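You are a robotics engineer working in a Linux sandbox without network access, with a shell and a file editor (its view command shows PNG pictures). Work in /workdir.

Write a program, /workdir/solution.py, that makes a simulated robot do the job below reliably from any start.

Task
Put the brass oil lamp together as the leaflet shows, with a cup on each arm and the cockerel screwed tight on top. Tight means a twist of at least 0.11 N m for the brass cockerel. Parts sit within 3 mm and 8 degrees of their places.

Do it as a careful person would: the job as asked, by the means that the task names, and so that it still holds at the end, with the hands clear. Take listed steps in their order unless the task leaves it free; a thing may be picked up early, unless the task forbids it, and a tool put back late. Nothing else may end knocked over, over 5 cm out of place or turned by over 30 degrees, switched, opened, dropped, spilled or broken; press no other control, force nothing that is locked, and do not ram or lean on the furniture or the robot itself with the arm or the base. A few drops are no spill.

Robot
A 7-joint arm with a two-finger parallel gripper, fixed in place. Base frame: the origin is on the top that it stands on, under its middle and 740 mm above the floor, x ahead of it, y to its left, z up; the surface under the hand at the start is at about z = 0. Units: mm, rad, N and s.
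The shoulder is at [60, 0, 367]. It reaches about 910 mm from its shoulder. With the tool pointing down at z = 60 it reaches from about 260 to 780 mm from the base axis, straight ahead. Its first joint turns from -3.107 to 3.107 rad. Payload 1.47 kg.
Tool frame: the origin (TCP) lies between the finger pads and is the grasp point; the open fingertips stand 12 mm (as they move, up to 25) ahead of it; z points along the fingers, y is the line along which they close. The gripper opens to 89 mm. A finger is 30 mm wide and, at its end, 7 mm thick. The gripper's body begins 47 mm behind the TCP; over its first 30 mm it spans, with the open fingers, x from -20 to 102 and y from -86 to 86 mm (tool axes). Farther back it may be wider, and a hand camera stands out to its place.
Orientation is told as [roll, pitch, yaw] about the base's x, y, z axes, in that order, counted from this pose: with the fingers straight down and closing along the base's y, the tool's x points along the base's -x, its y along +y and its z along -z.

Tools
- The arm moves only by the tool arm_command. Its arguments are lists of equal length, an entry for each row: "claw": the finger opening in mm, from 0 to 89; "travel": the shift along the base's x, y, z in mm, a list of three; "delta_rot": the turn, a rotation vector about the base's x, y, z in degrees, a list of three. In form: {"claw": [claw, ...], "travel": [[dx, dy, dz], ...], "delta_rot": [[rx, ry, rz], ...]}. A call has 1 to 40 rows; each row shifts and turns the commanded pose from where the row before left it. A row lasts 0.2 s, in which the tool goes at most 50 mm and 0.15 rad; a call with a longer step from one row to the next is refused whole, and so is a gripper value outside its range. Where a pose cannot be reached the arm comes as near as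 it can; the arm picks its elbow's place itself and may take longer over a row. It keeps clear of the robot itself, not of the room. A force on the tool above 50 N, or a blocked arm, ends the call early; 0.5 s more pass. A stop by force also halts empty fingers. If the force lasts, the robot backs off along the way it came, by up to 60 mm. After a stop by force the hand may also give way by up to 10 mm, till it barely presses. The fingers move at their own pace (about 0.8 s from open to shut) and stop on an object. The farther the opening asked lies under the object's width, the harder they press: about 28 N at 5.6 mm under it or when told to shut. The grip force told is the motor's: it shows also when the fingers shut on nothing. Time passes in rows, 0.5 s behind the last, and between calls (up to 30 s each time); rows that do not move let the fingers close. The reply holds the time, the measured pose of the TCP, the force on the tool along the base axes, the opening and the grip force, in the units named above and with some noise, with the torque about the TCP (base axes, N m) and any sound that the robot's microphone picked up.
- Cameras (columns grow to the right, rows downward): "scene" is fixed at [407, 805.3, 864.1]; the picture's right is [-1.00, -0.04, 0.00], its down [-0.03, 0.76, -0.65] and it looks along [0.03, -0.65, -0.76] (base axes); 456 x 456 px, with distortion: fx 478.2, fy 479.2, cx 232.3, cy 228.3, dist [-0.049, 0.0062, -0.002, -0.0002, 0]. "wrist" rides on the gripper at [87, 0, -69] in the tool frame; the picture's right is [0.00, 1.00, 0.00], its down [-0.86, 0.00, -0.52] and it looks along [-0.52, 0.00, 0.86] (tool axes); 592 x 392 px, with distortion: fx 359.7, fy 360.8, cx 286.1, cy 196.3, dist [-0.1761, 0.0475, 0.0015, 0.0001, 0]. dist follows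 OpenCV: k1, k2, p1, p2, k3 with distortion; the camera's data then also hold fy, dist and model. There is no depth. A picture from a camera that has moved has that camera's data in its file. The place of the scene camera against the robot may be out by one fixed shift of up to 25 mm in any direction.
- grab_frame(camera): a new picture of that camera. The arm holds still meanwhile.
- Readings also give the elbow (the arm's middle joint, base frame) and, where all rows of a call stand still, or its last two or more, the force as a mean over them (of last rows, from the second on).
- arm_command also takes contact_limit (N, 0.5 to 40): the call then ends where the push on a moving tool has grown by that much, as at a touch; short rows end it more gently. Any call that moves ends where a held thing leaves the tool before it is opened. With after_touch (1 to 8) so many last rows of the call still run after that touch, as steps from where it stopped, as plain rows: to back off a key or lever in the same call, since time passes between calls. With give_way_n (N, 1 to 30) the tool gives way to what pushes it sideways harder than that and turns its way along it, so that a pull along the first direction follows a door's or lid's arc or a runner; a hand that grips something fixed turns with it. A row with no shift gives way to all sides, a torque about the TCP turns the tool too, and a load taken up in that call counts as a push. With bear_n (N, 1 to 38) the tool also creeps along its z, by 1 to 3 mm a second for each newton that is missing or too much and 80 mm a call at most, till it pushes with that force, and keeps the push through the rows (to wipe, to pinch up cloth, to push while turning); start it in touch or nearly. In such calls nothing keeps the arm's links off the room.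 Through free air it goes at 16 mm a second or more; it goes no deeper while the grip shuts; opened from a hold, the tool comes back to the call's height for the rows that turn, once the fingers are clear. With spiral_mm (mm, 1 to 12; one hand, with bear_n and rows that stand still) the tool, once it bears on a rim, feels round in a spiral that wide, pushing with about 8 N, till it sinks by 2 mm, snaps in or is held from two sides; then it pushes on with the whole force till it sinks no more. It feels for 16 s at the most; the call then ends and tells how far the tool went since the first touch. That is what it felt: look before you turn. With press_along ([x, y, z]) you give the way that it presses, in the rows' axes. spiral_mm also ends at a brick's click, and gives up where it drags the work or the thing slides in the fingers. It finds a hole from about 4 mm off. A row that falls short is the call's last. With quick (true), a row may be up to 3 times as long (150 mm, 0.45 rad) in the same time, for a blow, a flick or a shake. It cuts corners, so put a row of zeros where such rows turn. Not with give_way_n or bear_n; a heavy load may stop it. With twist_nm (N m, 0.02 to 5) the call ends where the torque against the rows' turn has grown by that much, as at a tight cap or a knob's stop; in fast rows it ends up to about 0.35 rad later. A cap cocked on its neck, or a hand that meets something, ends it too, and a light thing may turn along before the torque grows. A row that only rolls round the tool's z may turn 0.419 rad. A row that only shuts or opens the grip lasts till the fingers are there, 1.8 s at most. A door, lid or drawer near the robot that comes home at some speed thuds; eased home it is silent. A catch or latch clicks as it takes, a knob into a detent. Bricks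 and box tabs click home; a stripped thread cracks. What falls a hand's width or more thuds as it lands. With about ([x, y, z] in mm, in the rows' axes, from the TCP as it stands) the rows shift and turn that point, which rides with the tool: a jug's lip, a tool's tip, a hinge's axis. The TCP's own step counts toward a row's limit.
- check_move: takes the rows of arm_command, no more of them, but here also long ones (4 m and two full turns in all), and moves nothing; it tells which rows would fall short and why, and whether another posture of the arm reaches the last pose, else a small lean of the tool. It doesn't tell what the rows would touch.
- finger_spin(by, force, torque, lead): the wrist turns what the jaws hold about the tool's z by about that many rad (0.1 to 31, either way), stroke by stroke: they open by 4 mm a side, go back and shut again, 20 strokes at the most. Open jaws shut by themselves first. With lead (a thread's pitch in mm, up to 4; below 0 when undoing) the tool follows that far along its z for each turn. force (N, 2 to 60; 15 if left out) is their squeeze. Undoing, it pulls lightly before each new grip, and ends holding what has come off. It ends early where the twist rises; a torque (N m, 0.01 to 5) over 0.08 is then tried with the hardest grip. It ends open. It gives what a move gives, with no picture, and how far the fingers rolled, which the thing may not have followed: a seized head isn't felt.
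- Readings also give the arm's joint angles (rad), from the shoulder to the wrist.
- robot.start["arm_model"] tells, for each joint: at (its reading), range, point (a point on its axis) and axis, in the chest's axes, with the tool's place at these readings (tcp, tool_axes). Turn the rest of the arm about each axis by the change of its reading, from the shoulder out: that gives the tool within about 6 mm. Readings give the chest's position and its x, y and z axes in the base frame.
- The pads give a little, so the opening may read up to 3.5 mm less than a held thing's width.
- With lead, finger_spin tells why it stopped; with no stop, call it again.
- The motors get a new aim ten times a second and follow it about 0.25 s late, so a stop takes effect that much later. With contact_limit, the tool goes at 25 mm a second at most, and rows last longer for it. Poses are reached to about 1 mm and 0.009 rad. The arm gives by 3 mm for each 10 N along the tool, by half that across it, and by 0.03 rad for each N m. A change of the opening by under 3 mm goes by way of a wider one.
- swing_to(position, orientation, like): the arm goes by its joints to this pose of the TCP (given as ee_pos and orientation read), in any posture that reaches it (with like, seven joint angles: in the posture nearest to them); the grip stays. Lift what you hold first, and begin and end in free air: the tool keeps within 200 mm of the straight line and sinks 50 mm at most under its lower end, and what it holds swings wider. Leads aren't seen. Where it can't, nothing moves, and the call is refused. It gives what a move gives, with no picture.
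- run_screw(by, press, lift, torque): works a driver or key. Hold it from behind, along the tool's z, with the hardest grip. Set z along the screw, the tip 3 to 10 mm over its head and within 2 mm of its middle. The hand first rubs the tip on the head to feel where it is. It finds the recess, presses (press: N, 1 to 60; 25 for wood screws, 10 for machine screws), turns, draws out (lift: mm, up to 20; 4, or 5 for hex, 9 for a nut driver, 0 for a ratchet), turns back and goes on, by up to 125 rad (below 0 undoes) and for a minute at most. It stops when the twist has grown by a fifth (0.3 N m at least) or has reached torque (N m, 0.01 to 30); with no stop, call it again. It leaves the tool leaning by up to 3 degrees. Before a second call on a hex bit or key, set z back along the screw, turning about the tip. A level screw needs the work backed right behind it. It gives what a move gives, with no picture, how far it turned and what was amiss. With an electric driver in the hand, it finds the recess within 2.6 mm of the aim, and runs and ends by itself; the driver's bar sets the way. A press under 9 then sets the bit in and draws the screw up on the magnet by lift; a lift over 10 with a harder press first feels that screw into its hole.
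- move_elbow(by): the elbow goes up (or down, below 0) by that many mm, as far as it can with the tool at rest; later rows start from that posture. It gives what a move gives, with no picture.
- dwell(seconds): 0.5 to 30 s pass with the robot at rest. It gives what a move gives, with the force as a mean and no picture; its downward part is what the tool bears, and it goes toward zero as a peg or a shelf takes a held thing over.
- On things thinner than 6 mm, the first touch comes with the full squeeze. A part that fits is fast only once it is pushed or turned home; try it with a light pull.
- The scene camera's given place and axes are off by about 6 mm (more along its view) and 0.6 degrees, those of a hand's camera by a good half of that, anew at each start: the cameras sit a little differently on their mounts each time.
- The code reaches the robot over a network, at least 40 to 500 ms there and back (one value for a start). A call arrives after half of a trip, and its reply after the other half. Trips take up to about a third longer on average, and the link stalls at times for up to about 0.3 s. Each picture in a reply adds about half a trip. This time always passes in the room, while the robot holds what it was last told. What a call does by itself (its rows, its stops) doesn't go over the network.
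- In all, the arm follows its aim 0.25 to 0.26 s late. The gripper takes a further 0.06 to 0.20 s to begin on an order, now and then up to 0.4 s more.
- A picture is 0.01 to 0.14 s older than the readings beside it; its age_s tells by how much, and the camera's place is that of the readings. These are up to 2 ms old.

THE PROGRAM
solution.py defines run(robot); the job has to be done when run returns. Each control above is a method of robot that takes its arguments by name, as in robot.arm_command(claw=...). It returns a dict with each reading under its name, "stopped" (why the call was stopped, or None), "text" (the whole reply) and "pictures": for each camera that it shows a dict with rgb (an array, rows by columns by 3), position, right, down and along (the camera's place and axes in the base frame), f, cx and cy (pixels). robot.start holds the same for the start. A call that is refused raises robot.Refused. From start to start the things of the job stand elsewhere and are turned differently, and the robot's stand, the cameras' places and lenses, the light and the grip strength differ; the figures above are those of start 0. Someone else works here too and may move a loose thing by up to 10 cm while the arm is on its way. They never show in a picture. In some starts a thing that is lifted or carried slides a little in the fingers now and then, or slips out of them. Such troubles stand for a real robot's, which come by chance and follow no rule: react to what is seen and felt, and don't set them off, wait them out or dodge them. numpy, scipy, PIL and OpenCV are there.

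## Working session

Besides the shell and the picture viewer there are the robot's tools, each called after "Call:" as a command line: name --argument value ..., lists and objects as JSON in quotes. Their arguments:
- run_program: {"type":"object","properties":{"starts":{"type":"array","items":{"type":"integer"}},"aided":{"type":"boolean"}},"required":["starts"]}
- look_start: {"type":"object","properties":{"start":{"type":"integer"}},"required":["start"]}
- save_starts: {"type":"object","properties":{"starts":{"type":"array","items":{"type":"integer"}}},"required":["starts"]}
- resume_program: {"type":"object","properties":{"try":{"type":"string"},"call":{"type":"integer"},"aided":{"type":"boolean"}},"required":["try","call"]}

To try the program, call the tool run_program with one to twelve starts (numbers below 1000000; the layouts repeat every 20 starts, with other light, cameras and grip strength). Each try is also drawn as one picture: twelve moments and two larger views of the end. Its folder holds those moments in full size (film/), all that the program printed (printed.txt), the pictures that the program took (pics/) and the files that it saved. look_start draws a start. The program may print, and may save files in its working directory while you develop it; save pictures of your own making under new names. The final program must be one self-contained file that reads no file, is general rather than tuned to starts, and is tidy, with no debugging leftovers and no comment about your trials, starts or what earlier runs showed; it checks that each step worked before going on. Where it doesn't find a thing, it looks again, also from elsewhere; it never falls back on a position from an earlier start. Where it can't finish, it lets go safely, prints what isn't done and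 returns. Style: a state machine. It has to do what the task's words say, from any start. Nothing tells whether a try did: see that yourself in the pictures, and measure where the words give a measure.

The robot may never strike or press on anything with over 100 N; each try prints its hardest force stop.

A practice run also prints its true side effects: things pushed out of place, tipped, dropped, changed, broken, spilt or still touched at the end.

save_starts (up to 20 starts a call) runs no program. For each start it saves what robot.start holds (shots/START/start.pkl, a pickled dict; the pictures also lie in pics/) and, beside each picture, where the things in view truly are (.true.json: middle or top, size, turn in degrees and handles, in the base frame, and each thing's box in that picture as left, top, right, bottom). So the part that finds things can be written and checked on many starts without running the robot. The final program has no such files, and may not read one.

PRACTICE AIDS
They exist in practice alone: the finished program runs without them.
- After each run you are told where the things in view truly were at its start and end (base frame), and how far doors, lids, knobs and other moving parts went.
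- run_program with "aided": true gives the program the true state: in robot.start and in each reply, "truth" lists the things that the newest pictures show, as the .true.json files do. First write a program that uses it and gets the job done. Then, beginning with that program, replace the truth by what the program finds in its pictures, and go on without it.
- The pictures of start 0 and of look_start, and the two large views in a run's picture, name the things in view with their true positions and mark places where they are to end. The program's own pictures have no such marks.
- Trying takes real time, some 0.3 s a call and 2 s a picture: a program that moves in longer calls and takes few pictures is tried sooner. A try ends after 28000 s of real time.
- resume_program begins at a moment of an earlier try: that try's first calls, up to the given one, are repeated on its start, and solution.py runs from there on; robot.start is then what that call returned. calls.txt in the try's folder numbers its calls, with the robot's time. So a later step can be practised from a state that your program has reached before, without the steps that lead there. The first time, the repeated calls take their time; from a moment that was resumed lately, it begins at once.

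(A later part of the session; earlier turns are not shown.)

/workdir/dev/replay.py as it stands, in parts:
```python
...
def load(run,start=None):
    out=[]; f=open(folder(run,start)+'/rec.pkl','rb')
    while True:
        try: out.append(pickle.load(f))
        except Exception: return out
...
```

Call:
run_program --starts '[70,77,78,79,80,81]'

```text
start 70: the program ran to its end; ended at 839 s after 379 calls; force stops 0; side effects: none; picture: runs/025_start70/film.png
truly, at the start (base frame, mm): lamp foot middle [284.0, 50.0, 102.0], turned -101.0 degrees; drip pan middle [640.0, 173.0, 11.0], turned 114.0 degrees; tall column middle [399.0, -23.0, 33.0], turned 2.0 degrees; three-armed branch middle [290.0, -250.0, 13.0], turned -72.0 degrees; oil cup middle [743.0, 426.0, 17.0], turned -146.0 degrees; oil cup middle [600.0, 341.0, 17.0], turned 18.0 degrees; oil cup middle [442.0, 214.0, 17.0], turned 55.0 degrees; round bead middle [462.0, -4.0, 18.0], turned 134.0 degrees
truly, at the end (base frame, mm): lamp foot middle [284.0, 51.0, 102.0], turned -101.0 degrees; drip pan middle [283.0, 52.0, 51.0], turned 64.0 degrees; tall column middle [284.0, 51.0, 95.0], turned -28.0 degrees; three-armed branch middle [299.0, 54.0, 141.0], turned -78.0 degrees; oil cup middle [346.0, 64.0, 155.0], turned -15.0 degrees; oil cup middle [241.0, 100.0, 155.0], turned 30.0 degrees; oil cup middle [263.0, -9.0, 155.0], turned -126.0 degrees; round bead middle [283.0, 52.0, 172.0], turned 86.0 degrees; brass cockerel middle [285.0, 51.0, 224.0], turned 156.0 degrees
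The lamp is assembled.

start 77: the program ran to its end; ended at 733 s after 361 calls; force stops 0; side effects: none; picture: runs/025_start77/film.png
truly, at the start (base frame, mm): lamp foot middle [489.0, 30.0, 102.0], turned 51.0 degrees; drip pan middle [477.0, 272.0, 11.0], turned 137.0 degrees; tall column middle [587.0, 194.0, 33.0], turned 95.0 degrees; three-armed branch middle [308.0, -106.0, 13.0], turned 27.0 degrees; oil cup middle [309.0, 166.0, 17.0], turned 151.0 degrees; oil cup middle [449.0, 428.0, 17.0], turned -155.0 degrees; oil cup middle [723.0, 185.0, 17.0], turned -145.0 degrees; round bead middle [214.0, -6.0, 18.0], turned 90.0 degrees; brass cockerel middle [186.0, -188.0, 34.0], turned -103.0 degrees; leaflet middle [607.0, -118.0, 133.0], turned -137.0 degrees
truly, at the end (base frame, mm): lamp foot middle [488.0, 30.0, 102.0], turned 51.0 degrees; drip pan middle [488.0, 29.0, 51.0], turned 114.0 degrees; tall column middle [489.0, 29.0, 95.0], turned 116.0 degrees; three-armed branch middle [472.0, 30.0, 141.0], turned 89.0 degrees; oil cup middle [423.0, 30.0, 155.0], turned -116.0 degrees; oil cup middle [521.0, 84.0, 155.0], turned 142.0 degrees; oil cup middle [518.0, -26.0, 155.0], turned -97.0 degrees; round bead middle [488.0, 30.0, 172.0], turned 4.0 degrees; brass cockerel middle [489.0, 31.0, 224.0], turned -110.0 degrees; leaflet middle [607.0, -118.0, 133.0], turned -137.0 degrees
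The lamp is assembled.

start 78: the program ran to its end; ended at 897 s after 422 calls; force stops 0; side effects: none; picture: runs/025_start78/film.png
truly, at the start (base frame, mm): lamp foot middle [591.0, -188.0, 102.0], turned 12.0 degrees; drip pan middle [332.0, -246.0, 11.0], turned 107.0 degrees; tall column middle [220.0, -385.0, 33.0], turned -66.0 degrees; three-armed branch middle [139.0, -264.0, 13.0], turned -10.0 degrees; oil cup middle [847.0, -277.0, 17.0], turned 101.0 degrees; oil cup middle [731.0, -311.0, 17.0], turned 167.0 degrees; oil cup middle [735.0, -191.0, 17.0], turned -144.0 degrees; round bead middle [435.0, -79.0, 18.0], turned 108.0 degrees; brass cockerel middle [311.0, -19.0, 34.0], turned 79.0 degrees
truly, at the end (base frame, mm): lamp foot middle [591.0, -188.0, 102.0], turned 12.0 degrees; drip pan middle [590.0, -189.0, 51.0], turned 60.0 degrees; tall column middle [590.0, -188.0, 95.0], turned -38.0 degrees; three-armed branch middle [602.0, -177.0, 141.0], turned -45.0 degrees; oil cup middle [529.0, -172.0, 155.0], turned -95.0 degrees; oil cup middle [608.0, -250.0, 155.0], turned -130.0 degrees; oil cup middle [636.0, -143.0, 155.0], turned -178.0 degrees; round bead middle [591.0, -188.0, 172.0], turned 177.0 degrees; brass cockerel middle [591.0, -189.0, 224.0], turned 100.0 degrees; leaflet middle [496.0, -480.0, 133.0], turned 172.0 degrees
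Looking for the pan.
SCREW: the fingers did not close on the cockerel's nut
The lamp is assembled.

start 79: the program ran to its end; ended at 840 s after 378 calls; force stops 0; side effects: none; picture: runs/025_start79/film.png
truly, at the start (base frame, mm): lamp foot middle [448.0, 291.0, 102.0], turned 169.0 degrees; drip pan middle [185.0, 336.0, 11.0], turned 4.0 degrees; tall column middle [506.0, 181.0, 33.0], turned 165.0 degrees; three-armed branch middle [639.0, 259.0, 13.0], turned 9.0 degrees; oil cup middle [302.0, 123.0, 17.0], turned 22.0 degrees; oil cup middle [-51.0, 291.0, 17.0], turned -126.0 degrees; oil cup middle [26.0, 307.0, 17.0], turned 93.0 degrees; round bead middle [201.0, 117.0, 18.0], turned 96.0 degrees; brass cockerel middle [638.0, 125.0, 34.0], turned 27.0 degrees
truly, at the end (base frame, mm): lamp foot middle [448.0, 291.0, 102.0], turned 169.0 degrees; drip pan middle [449.0, 292.0, 51.0], turned -9.0 degrees; tall column middle [449.0, 292.0, 95.0], turned 170.0 degrees; three-armed branch middle [444.0, 308.0, 141.0], turned 15.0 degrees; oil cup middle [403.0, 247.0, 155.0], turned -64.0 degrees; oil cup middle [432.0, 355.0, 155.0], turned -128.0 degrees; oil cup middle [510.0, 275.0, 155.0], turned -52.0 degrees; round bead middle [448.0, 292.0, 172.0], turned 6.0 degrees; brass cockerel middle [447.0, 291.0, 224.0], turned 34.0 degrees; leaflet middle [391.0, 528.0, 133.0], turned 2.0 degrees
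The lamp is assembled.

start 80: the program ran to its end; ended at 761 s after 370 calls; force stops 0; side effects: none; picture: runs/025_start80/film.png
truly, at the start (base frame, mm): lamp foot middle [400.0, 88.0, 102.0], turned 104.0 degrees; drip pan middle [523.0, 231.0, 11.0], turned 47.0 degrees; tall column middle [601.0, 126.0, 33.0], turned 163.0 degrees; three-armed branch middle [251.0, -61.0, 13.0], turned -41.0 degrees; oil cup middle [697.0, 349.0, 17.0], turned 46.0 degrees; oil cup middle [527.0, 13.0, 17.0], turned -149.0 degrees; oil cup middle [353.0, 331.0, 17.0], turned 155.0 degrees; brass cockerel middle [282.0, 173.0, 34.0], turned 57.0 degrees
truly, at the end (base frame, mm): lamp foot middle [401.0, 89.0, 102.0], turned 104.0 degrees; drip pan middle [401.0, 90.0, 51.0], turned 7.0 degrees; tall column middle [401.0, 89.0, 95.0], turned 131.0 degrees; three-armed branch middle [417.0, 94.0, 141.0], turned -76.0 degrees; oil cup middle [464.0, 105.0, 155.0], turned -78.0 degrees; oil cup middle [357.0, 136.0, 155.0], turned -113.0 degrees; oil cup middle [384.0, 29.0, 155.0], turned -38.0 degrees; round bead middle [401.0, 90.0, 172.0], turned -132.0 degrees; brass cockerel middle [400.0, 88.0, 224.0], turned 40.0 degrees; leaflet middle [614.0, -100.0, 133.0], turned -135.0 degrees
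The lamp is assembled.

start 81: the program ran to its end; ended at 726 s after 362 calls; force stops 0; side effects: none; picture: runs/025_start81/film.png
truly, at the start (base frame, mm): lamp foot middle [324.0, 154.0, 102.0], turned 163.0 degrees; drip pan middle [605.0, 116.0, 11.0], turned -129.0 degrees; tall column middle [523.0, 24.0, 33.0], turned -79.0 degrees; three-armed branch middle [273.0, -241.0, 13.0], turned -28.0 degrees; oil cup middle [434.0, 41.0, 17.0], turned 147.0 degrees; oil cup middle [666.0, 300.0, 17.0], turned -69.0 degrees; oil cup middle [475.0, 211.0, 17.0], turned 100.0 degrees; round bead middle [378.0, -143.0, 18.0], turned -27.0 degrees; brass cockerel middle [418.0, -36.0, 34.0], turned -36.0 degrees; leaflet middle [664.0, -101.0, 133.0], turned -133.0 degrees
truly, at the end (base frame, mm): lamp foot middle [324.0, 154.0, 102.0], turned 163.0 degrees; drip pan middle [325.0, 155.0, 51.0], turned -144.0 degrees; tall column middle [324.0, 154.0, 95.0], turned -86.0 degrees; three-armed branch middle [338.0, 162.0, 141.0], turned -61.0 degrees; oil cup middle [323.0, 91.0, 155.0], turned 137.0 degrees; oil cup middle [380.0, 185.0, 155.0], turned 52.0 degrees; oil cup middle [269.0, 188.0, 155.0], turned -105.0 degrees; round bead middle [324.0, 154.0, 172.0], turned -25.0 degrees; brass cockerel middle [323.0, 155.0, 224.0], turned -22.0 degrees
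The lamp is assembled.
```

```bash
cd /workdir && for d in runs/025_start*; do echo == $d; grep -E "twist|UNDO|screwed|torque|TROUBLE|SLIP" $d/log.txt | cut -c1-170; done; echo; grep -B22 -A22 TROUBLE runs/025_start78/log.txt | cut -c1-170
```

```text
== runs/025_start70
[244]   stopped in row 20: the torque grew by th [ 0.51 -0.47 29.4 ] [0.0, 0.7, 0.6] [0.06, 0.04, -0.09] -0.017 28.8
[247] twist 0.22 [0.17, 0.24, 0.25]
[261] UNDO [-0.22, -0.21, -0.18, -0.08, -0.06, -0.01, 0.01, 0.06, 0.01, 0.0, -0.01, 0.02]
[262] screwed False [0. 0. 0.]
[277]   stopped in row 6: the torque grew by the [ 0.61 -0.64 30.1 ] [1.6, 0.7, 0.2] [-0.02, 0.08, -0.04] 0.192 28.9
[281] twist 0.24 [0.19, 0.2, 0.24, 0.29]
[282] screwed True [0.   0.   0.31]
== runs/025_start77
[233]   stopped in row 6: the torque grew by the [ 1.36  0.68 30.1 ] [0.7, -0.5, 0.1] [0.13, 0.02, 0.0] -1.309 28.7
[237] twist 0.29 [0.06, 0.23, 0.3, 0.34]
[251] UNDO [-0.22, -0.26, -0.26, -0.21, -0.17, -0.01, -0.1, -0.05, 0.04, -0.02, 0.0, 0.05]
[252] screwed False [0. 0. 0.]
[263]   stopped in row 5: the torque grew by the [ 1.03  0.29 30.6 ] [0.7, -0.7, 0.6] [-0.08, -0.06, -0.12] -1.365 28.8
[266] twist 0.22 [0.14, 0.25, 0.27]
[267] screwed True [0.   0.   0.51]
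== runs/025_start78
[270] TROUBLE the fingers did not close on the cockerel's nut
[293]   stopped in row 25: the torque grew by th [-0.31  0.07 30.  ] [0.2, 0.0, 0.2] [0.0, 0.0, -0.05] 0.66 28.8
[296] twist 0.25 [0.2, 0.26, 0.28]
[310] UNDO [-0.26, -0.21, -0.15, -0.12, -0.11, -0.07, -0.05, 0.0, 0.02, 0.0, -0.01, 0.03]
[314]   stopped in row 5: the torque grew by the [ 0.09 -0.33 29.8 ] [0.5, -0.1, -0.3] [-0.13, -0.01, -0.12] -2.356 28.9
[317] twist 0.23 [0.21, 0.23, 0.26]
[318] screwed True [0.  0.  0.1]
== runs/025_start79
[232]   stopped in row 16: the torque grew by th [ 0.27  0.41 29.3 ] [-0.4, -0.4, -0.6] [0.08, 0.05, 0.02] -0.262 28.9
[237] twist 0.29 [0.18, 0.11, 0.18, 0.34, 0.36]
[251] UNDO [-0.3, -0.32, -0.15, -0.19, -0.21, -0.11, -0.11, -0.07, -0.04, 0.01, -0.03, 0.02]
[252] screwed False [0.  0.  0.5]
[267]   stopped in row 4: the torque grew by the [ 0.3   0.14 30.4 ] [0.8, 0.0, 0.3] [0.02, 0.04, 0.03] -0.23 28.6
[271] twist 0.25 [0.08, 0.26, 0.26, 0.22]
[272] screwed True [0.   0.   0.02]
== runs/025_start80
[238]   stopped in row 13: the torque grew by th [ 0.4  -0.23 29.9 ] [-1.7, 0.2, 0.0] [-0.05, -0.01, -0.14] -0.592 28.7
[242] twist 0.26 [0.07, 0.22, 0.29, 0.26]
[256] UNDO [-0.28, -0.24, -0.21, -0.13, -0.11, -0.12, -0.02, 0.0, -0.04, 0.0, -0.01, -0.02]
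[257] screwed False [0. 0. 0.]
[268]   stopped in row 5: the torque grew by the [ 0.09 -0.34 29.7 ] [-1.5, 1.2, 0.5] [0.07, -0.04, -0.04] -0.567 28.6
[271] twist 0.22 [0.16, 0.22, 0.29]
[272] screwed True [0. 0. 0.]
== runs/025_start81
[226]   stopped in row 22: the torque grew by th [ 0.46  0.02 29.2 ] [0.8, 0.1, 0.2] [0.06, 0.03, -0.09] 0.326 29.0
[229] twist 0.23 [0.19, 0.22, 0.29]
[243] UNDO [-0.2, -0.13, -0.19, -0.11, -0.07, 0.0, -0.02, -0.03, 0.01, 0.01, -0.05, -0.03]
[244] screwed False [0. 0. 0.]
[258]   stopped in row 6: the torque grew by the [ 0.07 -0.05 29.  ] [1.0, 1.0, -0.2] [0.07, -0.01, -0.12] 0.529 29.0
[261] twist 0.24 [0.22, 0.21, 0.28]
[262] screwed True [0. 0. 0.]

[218]   None [-0.4  -0.44 37.  ] [-2.4, 1.1, 4.1] [0.02, 0.07, 0.01] 1.265 28.9
[221] width 28.7 24.1 [-1.4, -0.1, 1.1] [-0.01, 0.03, 0.0]
[222]   None [-0.    0.26 36.4 ] [-2.0, 0.8, 4.3] [0.0, 0.06, -0.01] 1.138 28.7
[228] width 28.7 24.1 [0.1, -1.1, -0.5] [0.02, 0.1, -0.03]
[229]   None [-0.2  -0.04 35.7 ] [-1.4, 0.3, 5.0] [0.0, 0.04, 0.03] 1.134 28.7
[233] width 28.7 23.7 [-2.1, 0.8, 0.1] [0.01, 0.05, 0.01]
[234]   None [-0.1   0.16 34.8 ] [-2.0, 0.5, 4.2] [0.01, 0.08, 0.0] 1.122 28.7
[238] width 29.3 23.9 [-1.4, -0.4, -0.3] [-0.01, 0.08, 0.03]
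[239]   None [ 0.1   0.36 34.2 ] [-1.6, 0.8, 4.0] [0.03, 0.03, 0.0] 1.126 29.3
[242] width 29.5 23.4 [-0.7, 0.7, 0.0] [0.01, 0.02, 0.01]
[243]   None [ 0.1  -0.04 34.  ] [-2.2, 1.5, 3.8] [0.0, 0.04, 0.0] 1.126 29.5
[246] width 29.5 23.5 [0.8, 0.1, -0.1] [0.01, -0.03, 0.0]
[247]   None [ 0.1  -0.14 32.7 ] [-2.2, 0.1, 4.4] [0.01, 0.04, -0.01] 1.117 29.5
[250] width 29.6 23.7 [0.6, 0.0, -0.2] [0.01, 0.01, 0.0]
[251]   None [ 0.2   0.06 32.4 ] [-1.0, 0.5, 4.3] [0.04, 0.05, -0.01] 1.126 29.6
[254] width 30.0 23.7 [-1.0, -0.6, 1.0] [0.03, 0.02, -0.02]
[255]   None [-0.   -0.44 31.7 ] [-3.1, 0.9, 5.2] [0.06, 0.05, 0.01] 1.121 30.0
[261] width 29.8 24.2 [-0.6, 0.1, -1.4] [0.04, -0.05, -0.01]
[262]   None [-0.   -0.94 31.  ] [-1.7, -0.8, 5.1] [0.06, 0.08, 0.01] 1.108 29.8
[266] width 29.2 24.4 [-1.7, 1.2, 0.4] [0.11, -0.14, -0.03]
[267]   None [-0.   -0.24 29.1 ] [-4.8, 2.0, 4.8] [-0.03, 0.04, -0.02] 1.114 29.2
[270] width 45.1 22.2 [5.4, -1.1, -0.3] [0.12, 0.36, -0.05]
[270] TROUBLE the fingers did not close on the cockerel's nut
[270] RECOVER cockerel 625.0
[273] CHOOSE cockerel 630.3
[273] VERIFY cockerel 630.3
[279] lamp [0.77] [ 591.12 -188.38   -0.02] [ 0.42 -0.42 -0.  ]
[279] cockerel [0.71] [ -0.12   0.11 191.22] [ 0.07  0.21 80.47]
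[279] branch [0.86] [  0.19  -0.   127.57] [-0.04 -0.39  0.24]
[279] CHOOSE cockerel 640.1
[279] SCREW cockerel 640.1
[284] width 28.8 24.2 [-0.1, 1.2, -0.2] [-0.11, 0.08, -0.02]
[285]   None [-0.31 -0.13 30.7 ] [-2.9, 1.7, 5.9] [0.11, 0.06, 0.03] 1.21 28.8
[288] width 28.7 24.5 [0.1, 0.3, 0.6] [0.0, -0.02, -0.03]
[289]   None [-0.21  0.37 30.2 ] [-4.0, 2.4, 4.9] [-0.02, -0.01, -0.04] 1.124 28.7
[292] width 28.8 24.0 [0.0, 0.5, -0.4] [0.05, -0.02, -0.01]
[293]   stopped in row 25: the torque grew by th [-0.31  0.07 30.  ] [0.2, 0.0, 0.2] [0.0, 0.0, -0.05] 0.66 28.8
[294]   None [-0.21  0.07 30.  ] [-0.5, 0.2, -0.8] [0.02, -0.05, 0.2] 0.717 28.8
[295]   None [-0.21  0.07 30.  ] [-0.3, 1.3, 0.6] [0.04, -0.03, 0.26] 0.78 28.8
[296]   None [-0.21  0.07 30.  ] [-0.6, 0.4, 0.1] [-0.02, 0.0, 0.28] 0.843 28.8
[296] twist 0.25 [0.2, 0.26, 0.28]
[310] UNDO [-0.26, -0.21, -0.15, -0.12, -0.11, -0.07, -0.05, 0.0, 0.02, 0.0, -0.01, 0.03]
[313] width 28.9 24.4 [0.9, -2.0, -0.2] [0.05, 0.04, 0.02]
[314]   stopped in row 5: the torque grew by the [ 0.09 -0.33 29.8 ] [0.5, -0.1, -0.3] [-0.13, -0.01, -0.12] -2.356 28.9
[315]   None [-0.01 -0.33 29.8 ] [0.5, -1.1, -0.1] [-0.01, 0.0, 0.21] -2.3 28.9
```

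```bash
cd /workdir/dev && cat replay.py | head -30; python3 - <<'E'
from replay import *
import numpy as np
R=load('025','78') if True else None
for n in range(208,296):
    name,k,o=R[n]
    if isinstance(o,str): print(n,name,o); continue
    if 'orientation' not in o: print(n,name); continue
    print(n,name,np.degrees(o['orientation']).round(1),o['ee_pos'],o['width'],np.round(o['joint angles'],2), np.degrees(k['orientation']).round(1) if 'orientation' in k else '')
E
```

```text
import pickle,glob
def folder(run,start=None):
    return glob.glob(f'/workdir/runs/{int(run):03d}_*'+('' if start is None else f'start{start}'))[0]
def load(run,start=None):
    out=[]; f=open(folder(run,start)+'/rec.pkl','rb')
    while True:
        try: out.append(pickle.load(f))
        except Exception: return out
class End(BaseException): pass
class Replay:
    class Refused(Exception): pass
    def __init__(s,run,start=None): s.L=load(run,start); s.start=s.L[0][2]; s.i=0
    def __getattr__(s,name):
        def call(**k):
            s.i+=1
            if s.i>=len(s.L) or s.L[s.i][0]!=name: raise End(f'{s.i} {name}')
            if isinstance(s.L[s.i][2],str): raise s.Refused(s.L[s.i][2])
            return s.L[s.i][2]
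        return call
208 swing_to [ -0.2 -30.  -74.8] [563.1, -85.9, 251.1] 88.8 [-0.06  0.16  0.06  2.15 -0.73  0.83 -1.33] [  0. -30. -75.]
209 grab_frame
210 swing_to [ -0.2  -4.9 165. ] [326.3, -20.6, 155.6] 88.8 [-0.12 -0.28  0.03  2.88  0.04  0.62  0.14] [ -0.2  -5.  165.1]
211 swing_to [  0.  -30.1  14.9] [489.0, -215.6, 251.9] 88.8 [-0.39 -0.02 -0.16  2.42  0.82  0.52  1.65] [  0. -30.  15.]
212 grab_frame
213 swing_to [ -0.2 -20.2  50.8] [522.3, -208.7, 330.1] 88.8 [-0.39  0.09 -0.17  1.97  0.42  1.08  1.49] [ -0.  -20.   50.9]
214 swing_to [ 1.000e-01 -1.000e-01  1.189e+02] [590.4, -188.4, 302.1] 88.8 [-0.12  0.34 -0.26  1.68  0.09  1.13  0.66] [  0.    0.  119.1]
215 arm_command [ 1.000e-01 -1.000e-01  1.191e+02] [590.5, -188.5, 302.2] 65.5 [-0.12  0.34 -0.25  1.68  0.09  1.13  0.66] 
216 arm_command [ 1.000e-01 -1.000e-01  1.191e+02] [590.9, -188.3, 227.1] 65.5 [-0.13  0.42 -0.24  1.79  0.12  0.95  0.64] 
217 arm_command [ 2.000e-01 -1.000e-01  1.191e+02] [590.7, -188.4, 227.1] 28.9 [-0.13  0.42 -0.24  1.79  0.12  0.95  0.64] 
218 arm_command [-0.1  0.  81.1] [590.3, -188.4, 227.0] 28.9 [-0.04  0.43 -0.35  1.79  0.18  0.94  1.26] 
219 arm_command [-0.1  0.  81.2] [590.3, -188.3, 226.9] 65.0 [-0.04  0.43 -0.35  1.79  0.18  0.94  1.26] 
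220 swing_to [  0.1   0.  -98.8] [590.9, -187.8, 227.2] 65.0 [-0.18  0.42 -0.19  1.79  0.1   0.94 -1.82] [  0.    0.  -98.8]
221 arm_command [  0.    0.1 -98.8] [590.6, -188.1, 227.3] 28.7 [-0.18  0.42 -0.19  1.79  0.1   0.94 -1.82] 
222 arm_command [ 0.  -0.1 81.1] [590.7, -187.7, 226.4] 28.7 [ 0.24  0.51 -0.67  1.78  0.37  0.98  1.14] 
223 arm_command [ 0.  -0.1 81.2] [590.6, -187.7, 226.3] 65.2 [ 0.24  0.51 -0.67  1.78  0.37  0.98  1.14] 
224 swing_to [  0.    0.3 -98.8] [590.3, -188.5, 226.4] 65.2 [-0.19  0.42 -0.18  1.79  0.09  0.94 -1.82] [  0.    0.  -98.8]
225 swing_to [  0.    0.3 -98.9] [590.2, -188.4, 226.3] 65.2 [-0.19  0.42 -0.18  1.79  0.1   0.94 -1.82] [  0.    0.  -98.8]
226 swing_to [  0.    0.3 -98.9] [591.3, -188.0, 226.3] 65.2 [-0.18  0.42 -0.18  1.79  0.1   0.94 -1.82] [  0.    0.  -98.8]
227 swing_to [  0.    0.3 -98.9] [591.2, -188.1, 226.2] 65.2 [-0.18  0.42 -0.18  1.79  0.1   0.94 -1.82] [  0.    0.  -98.8]
228 arm_command [ -0.1   0.3 -98.9] [590.6, -187.7, 226.3] 28.7 [-0.18  0.42 -0.18  1.79  0.09  0.94 -1.82] 
229 arm_command [-0.1  0.1 81.8] [590.5, -188.0, 225.7] 28.7 [ 0.23  0.5  -0.66  1.78  0.36  0.98  1.13] 
230 arm_command [ 0.   0.1 81.8] [590.5, -188.0, 225.6] 65.3 [ 0.23  0.5  -0.66  1.78  0.36  0.98  1.13] 
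231 swing_to [ -0.1  -0.1 -98.1] [591.2, -188.0, 225.8] 65.3 [-0.16  0.42 -0.2   1.79  0.1   0.94 -1.84] [  0.    0.  -98.2]
232 swing_to [ -0.1  -0.1 -98.1] [591.0, -187.9, 225.3] 65.3 [-0.16  0.42 -0.2   1.79  0.1   0.94 -1.84] [  0.    0.  -98.2]
233 arm_command [ -0.2  -0.1 -98.1] [590.7, -187.9, 225.4] 28.7 [-0.16  0.42 -0.2   1.79  0.1   0.94 -1.84] 
234 arm_command [-0.1 -0.1 81.6] [590.6, -187.8, 224.8] 28.7 [ 0.25  0.51 -0.69  1.79  0.39  0.98  1.12] 
235 arm_command [-0.1 -0.1 81.6] [590.5, -187.8, 224.8] 65.0 [ 0.25  0.51 -0.69  1.79  0.39  0.98  1.12] 
236 swing_to [  0.   -0.2 -98.3] [590.9, -188.5, 225.0] 65.0 [-0.17  0.42 -0.2   1.79  0.09  0.93 -1.83] [  0.    0.  -98.4]
237 swing_to [  0.   -0.2 -98.4] [590.9, -188.4, 224.9] 65.0 [-0.17  0.42 -0.2   1.79  0.1   0.93 -1.83] [  0.    0.  -98.4]
238 arm_command [ -0.1  -0.2 -98.4] [590.7, -188.4, 224.9] 29.3 [-0.17  0.42 -0.2   1.79  0.1   0.94 -1.83] 
239 arm_command [ 0.  -0.3 81.5] [590.8, -187.6, 224.2] 29.3 [ 0.24  0.51 -0.68  1.78  0.39  0.98  1.13] 
240 arm_command [ 0.  -0.3 81.5] [590.8, -187.6, 224.1] 65.9 [ 0.24  0.51 -0.68  1.78  0.39  0.98  1.13] 
241 swing_to [  0.1   0.1 -98.4] [590.9, -188.0, 224.7] 65.9 [-0.18  0.42 -0.19  1.8   0.1   0.93 -1.83] [  0.    0.  -98.5]
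242 arm_command [  0.    0.1 -98.4] [590.8, -187.8, 224.6] 29.5 [-0.18  0.42 -0.19  1.8   0.1   0.93 -1.83] 
243 arm_command [ 0.   0.1 81.8] [590.8, -188.0, 224.0] 29.5 [ 0.24  0.51 -0.68  1.78  0.38  0.98  1.13] 
244 arm_command [ 0.   0.1 81.8] [590.7, -188.0, 224.0] 65.0 [ 0.24  0.51 -0.67  1.78  0.38  0.98  1.13] 
245 swing_to [ -0.1   0.  -98.1] [590.6, -187.8, 223.4] 65.0 [-0.17  0.42 -0.2   1.8   0.1   0.93 -1.84] [  0.    0.  -98.2]
246 arm_command [ -0.1   0.  -98.1] [590.8, -187.8, 223.3] 29.5 [-0.17  0.43 -0.2   1.79  0.1   0.93 -1.84] 
247 arm_command [-0.1 -0.1 81.8] [590.8, -188.1, 222.7] 29.5 [ 0.25  0.52 -0.68  1.79  0.39  0.98  1.12] 
248 arm_command [-0.1  0.  81.8] [590.7, -188.1, 222.6] 65.3 [ 0.25  0.52 -0.68  1.79  0.39  0.97  1.12] 
249 swing_to [  0.   0. -98.] [590.6, -188.3, 223.1] 65.3 [-0.18  0.42 -0.18  1.8   0.09  0.93 -1.83] [  0.    0.  -98.2]
250 arm_command [  0.   0. -98.] [590.8, -188.3, 223.1] 29.6 [-0.18  0.42 -0.18  1.8   0.09  0.93 -1.83] 
251 arm_command [ 0.  -0.1 81.7] [590.9, -187.9, 222.4] 29.6 [ 0.24  0.51 -0.67  1.78  0.38  0.98  1.13] 
252 arm_command [ 0.  -0.1 81.7] [590.8, -187.9, 222.4] 65.7 [ 0.24  0.51 -0.67  1.78  0.38  0.98  1.13] 
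253 swing_to [ -0.3   0.  -98.3] [591.0, -187.7, 222.3] 65.1 [-0.18  0.43 -0.18  1.79  0.09  0.93 -1.83] [  0.    0.  -98.3]
254 arm_command [ -0.3   0.  -98.3] [591.0, -187.8, 222.3] 30.0 [-0.18  0.43 -0.18  1.79  0.09  0.94 -1.82] 
255 arm_command [-0.1 -0.2 81.9] [590.7, -188.4, 221.7] 30.0 [ 0.23  0.51 -0.66  1.79  0.38  0.97  1.12] 
256 arm_command [-0.1 -0.2 81.9] [590.7, -188.4, 221.7] 65.7 [ 0.23  0.51 -0.66  1.79  0.38  0.97  1.12] 
257 swing_to [ -0.1   0.1 -98.2] [590.5, -188.7, 222.0] 65.7 [-0.16  0.43 -0.21  1.8   0.11  0.93 -1.84] [  0.    0.  -98.1]
258 swing_to [ -0.1   0.1 -98.2] [590.6, -188.7, 222.1] 65.7 [-0.16  0.43 -0.21  1.8   0.11  0.93 -1.84] [  0.    0.  -98.1]
259 swing_to [ -0.1   0.1 -98.3] [590.6, -188.7, 222.1] 65.7 [-0.16  0.43 -0.21  1.8   0.11  0.93 -1.84] [  0.    0.  -98.1]
260 swing_to [ -0.1   0.1 -98.2] [591.4, -187.5, 222.0] 65.7 [-0.16  0.43 -0.21  1.79  0.11  0.93 -1.84] [  0.    0.  -98.1]
261 arm_command [ -0.1   0.1 -98.3] [590.9, -187.1, 222.0] 29.8 [-0.15  0.43 -0.21  1.8   0.11  0.93 -1.84] 
262 arm_command [-0.1  0.  81.8] [590.7, -188.9, 221.0] 29.8 [ 0.26  0.52 -0.7   1.79  0.4   0.97  1.11] 
263 arm_command [-0.1  0.  81.9] [590.7, -188.9, 221.0] 66.0 [ 0.26  0.52 -0.7   1.79  0.4   0.97  1.11] 
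264 swing_to [ -0.2  -0.1 -98. ] [591.2, -188.2, 220.5] 66.0 [-0.16  0.43 -0.2   1.79  0.1   0.93 -1.84] [  0.    0.  -98.1]
265 swing_to [ -0.2  -0.1 -98.1] [591.1, -188.1, 220.6] 66.0 [-0.16  0.43 -0.2   1.8   0.1   0.93 -1.84] [  0.    0.  -98.1]
266 arm_command [  0.   0. -98.] [590.7, -187.8, 219.6] 29.2 [-0.16  0.43 -0.2   1.8   0.1   0.92 -1.84] 
267 arm_command [ 0.   0.1 81.7] [590.7, -188.2, 219.1] 29.2 [ 0.26  0.53 -0.69  1.79  0.4   0.97  1.11] 
268 arm_command [ 0.   0.1 81.8] [590.7, -188.2, 219.1] 66.0 [ 0.26  0.53 -0.69  1.79  0.4   0.97  1.11] 
269 swing_to [  0.1   0.2 -98.3] [590.7, -188.1, 220.4] 66.0 [-0.18  0.43 -0.19  1.8   0.1   0.92 -1.84] [  0.    0.  -98.2]
270 arm_command [ -0.5   0.1 -98.1] [592.5, -188.4, 220.8] 45.1 [-0.18  0.44 -0.19  1.78  0.1   0.94 -1.83] 
271 arm_command [ -1.   -0.2 -98.1] [592.8, -188.4, 220.2] 65.3 [-0.17  0.45 -0.19  1.77  0.09  0.95 -1.83] 
272 arm_command [  0.1   0.2 -98.1] [588.7, -187.1, 302.4] 65.3 [-0.18  0.33 -0.19  1.7   0.07  1.12 -1.82] 
273 arm_command [  0.1   0.2 -98.1] [588.8, -187.3, 302.5] 88.8 [-0.18  0.33 -0.19  1.7   0.07  1.12 -1.82] 
274 swing_to [-1.000e-01 -3.010e+01 -1.049e+02] [618.5, -86.8, 251.8] 88.8 [ 0.04  0.5   0.    1.62 -0.53  1.23 -1.04] [   0.  -30. -105.]
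275 grab_frame
276 swing_to [  0.3   1.1 167.7] [580.5, -72.1, 236.3] 88.8 [-0.14  0.27  0.01  1.97 -0.01  0.88  0.09] [  0.3   0.9 167.8]
277 swing_to [  0.3 -30.   67.3] [416.3, -130.8, 251.7] 88.8 [-0.57 -0.1  -0.04  2.43  0.6   1.03  0.98] [  0.  -30.   67.9]
278 swing_to [ -0.1 -29.9  -0.1] [485.0, -188.0, 252.2] 88.8 [-0.52 -0.11  0.11  2.56  0.8   0.29  2.  ] [  0. -30.   0.]
279 grab_frame
280 swing_to [  0.  -15.2  82.7] [435.1, -149.4, 273.9] 88.8 [-0.51 -0.08  0.01  2.29  0.29  1.05  1.04] [  0.  -14.9  82.6]
281 swing_to [1.000e-01 0.000e+00 1.615e+02] [591.3, -188.3, 295.7] 88.8 [-0.15  0.34 -0.22  1.7   0.08  1.11 -0.07] [  0.    0.  161.6]
282 arm_command [1.000e-01 1.000e-01 1.614e+02] [591.3, -188.5, 295.8] 65.9 [-0.15  0.34 -0.22  1.7   0.08  1.11 -0.07] 
283 arm_command [1.000e-01 0.000e+00 1.614e+02] [590.8, -188.2, 220.7] 65.9 [-0.16  0.43 -0.2   1.8   0.1   0.92 -0.09] 
284 arm_command [1.000e-01 1.000e-01 1.618e+02] [590.9, -188.0, 220.9] 28.8 [-0.16  0.43 -0.2   1.8   0.1   0.92 -0.09] 
285 arm_command [ 0.1  0.  82.5] [590.6, -188.3, 220.7] 28.8 [ 0.03  0.46 -0.43  1.79  0.23  0.94  1.21] 
286 arm_command [ 0.1  0.  82.5] [590.5, -188.3, 220.6] 65.3 [ 0.03  0.46 -0.43  1.79  0.23  0.94  1.21] 
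287 swing_to [  0.   -0.2 -97.6] [590.6, -188.2, 220.9] 65.3 [-0.21  0.42 -0.15  1.8   0.07  0.92 -1.83] [  0.    0.  -97.5]
288 arm_command [ -0.1  -0.2 -97.6] [590.5, -188.2, 220.8] 28.7 [-0.21  0.42 -0.15  1.8   0.07  0.92 -1.83] 
289 arm_command [ 0.  -0.3 82.4] [590.7, -187.8, 220.2] 28.7 [ 0.21  0.51 -0.64  1.79  0.36  0.96  1.12] 
290 arm_command [ 0.  -0.3 82.3] [590.9, -187.7, 220.0] 65.2 [ 0.21  0.51 -0.64  1.79  0.36  0.96  1.12] 
291 swing_to [ -0.2   0.  -97.8] [590.6, -188.2, 220.5] 65.2 [-0.22  0.43 -0.14  1.8   0.07  0.92 -1.82] [  0.    0.  -97.7]
292 arm_command [ -0.1   0.  -97.9] [590.8, -188.5, 220.7] 28.8 [-0.18  0.43 -0.18  1.8   0.09  0.93 -1.84] 
293 arm_command [-1.000e-01 -2.000e-01  1.103e+02] [590.6, -188.1, 220.0] 28.8 [ 0.16  0.49 -0.58  1.79  0.33  0.96  0.66] 
294 arm_command [-1.000e-01 -2.000e-01  1.068e+02] [590.7, -188.1, 220.0] 28.8 [ 0.17  0.49 -0.59  1.79  0.33  0.96  0.72] 
295 arm_command [-1.000e-01 -2.000e-01  1.029e+02] [590.7, -188.1, 220.0] 28.8 [ 0.18  0.5  -0.6   1.79  0.34  0.96  0.78] 
```

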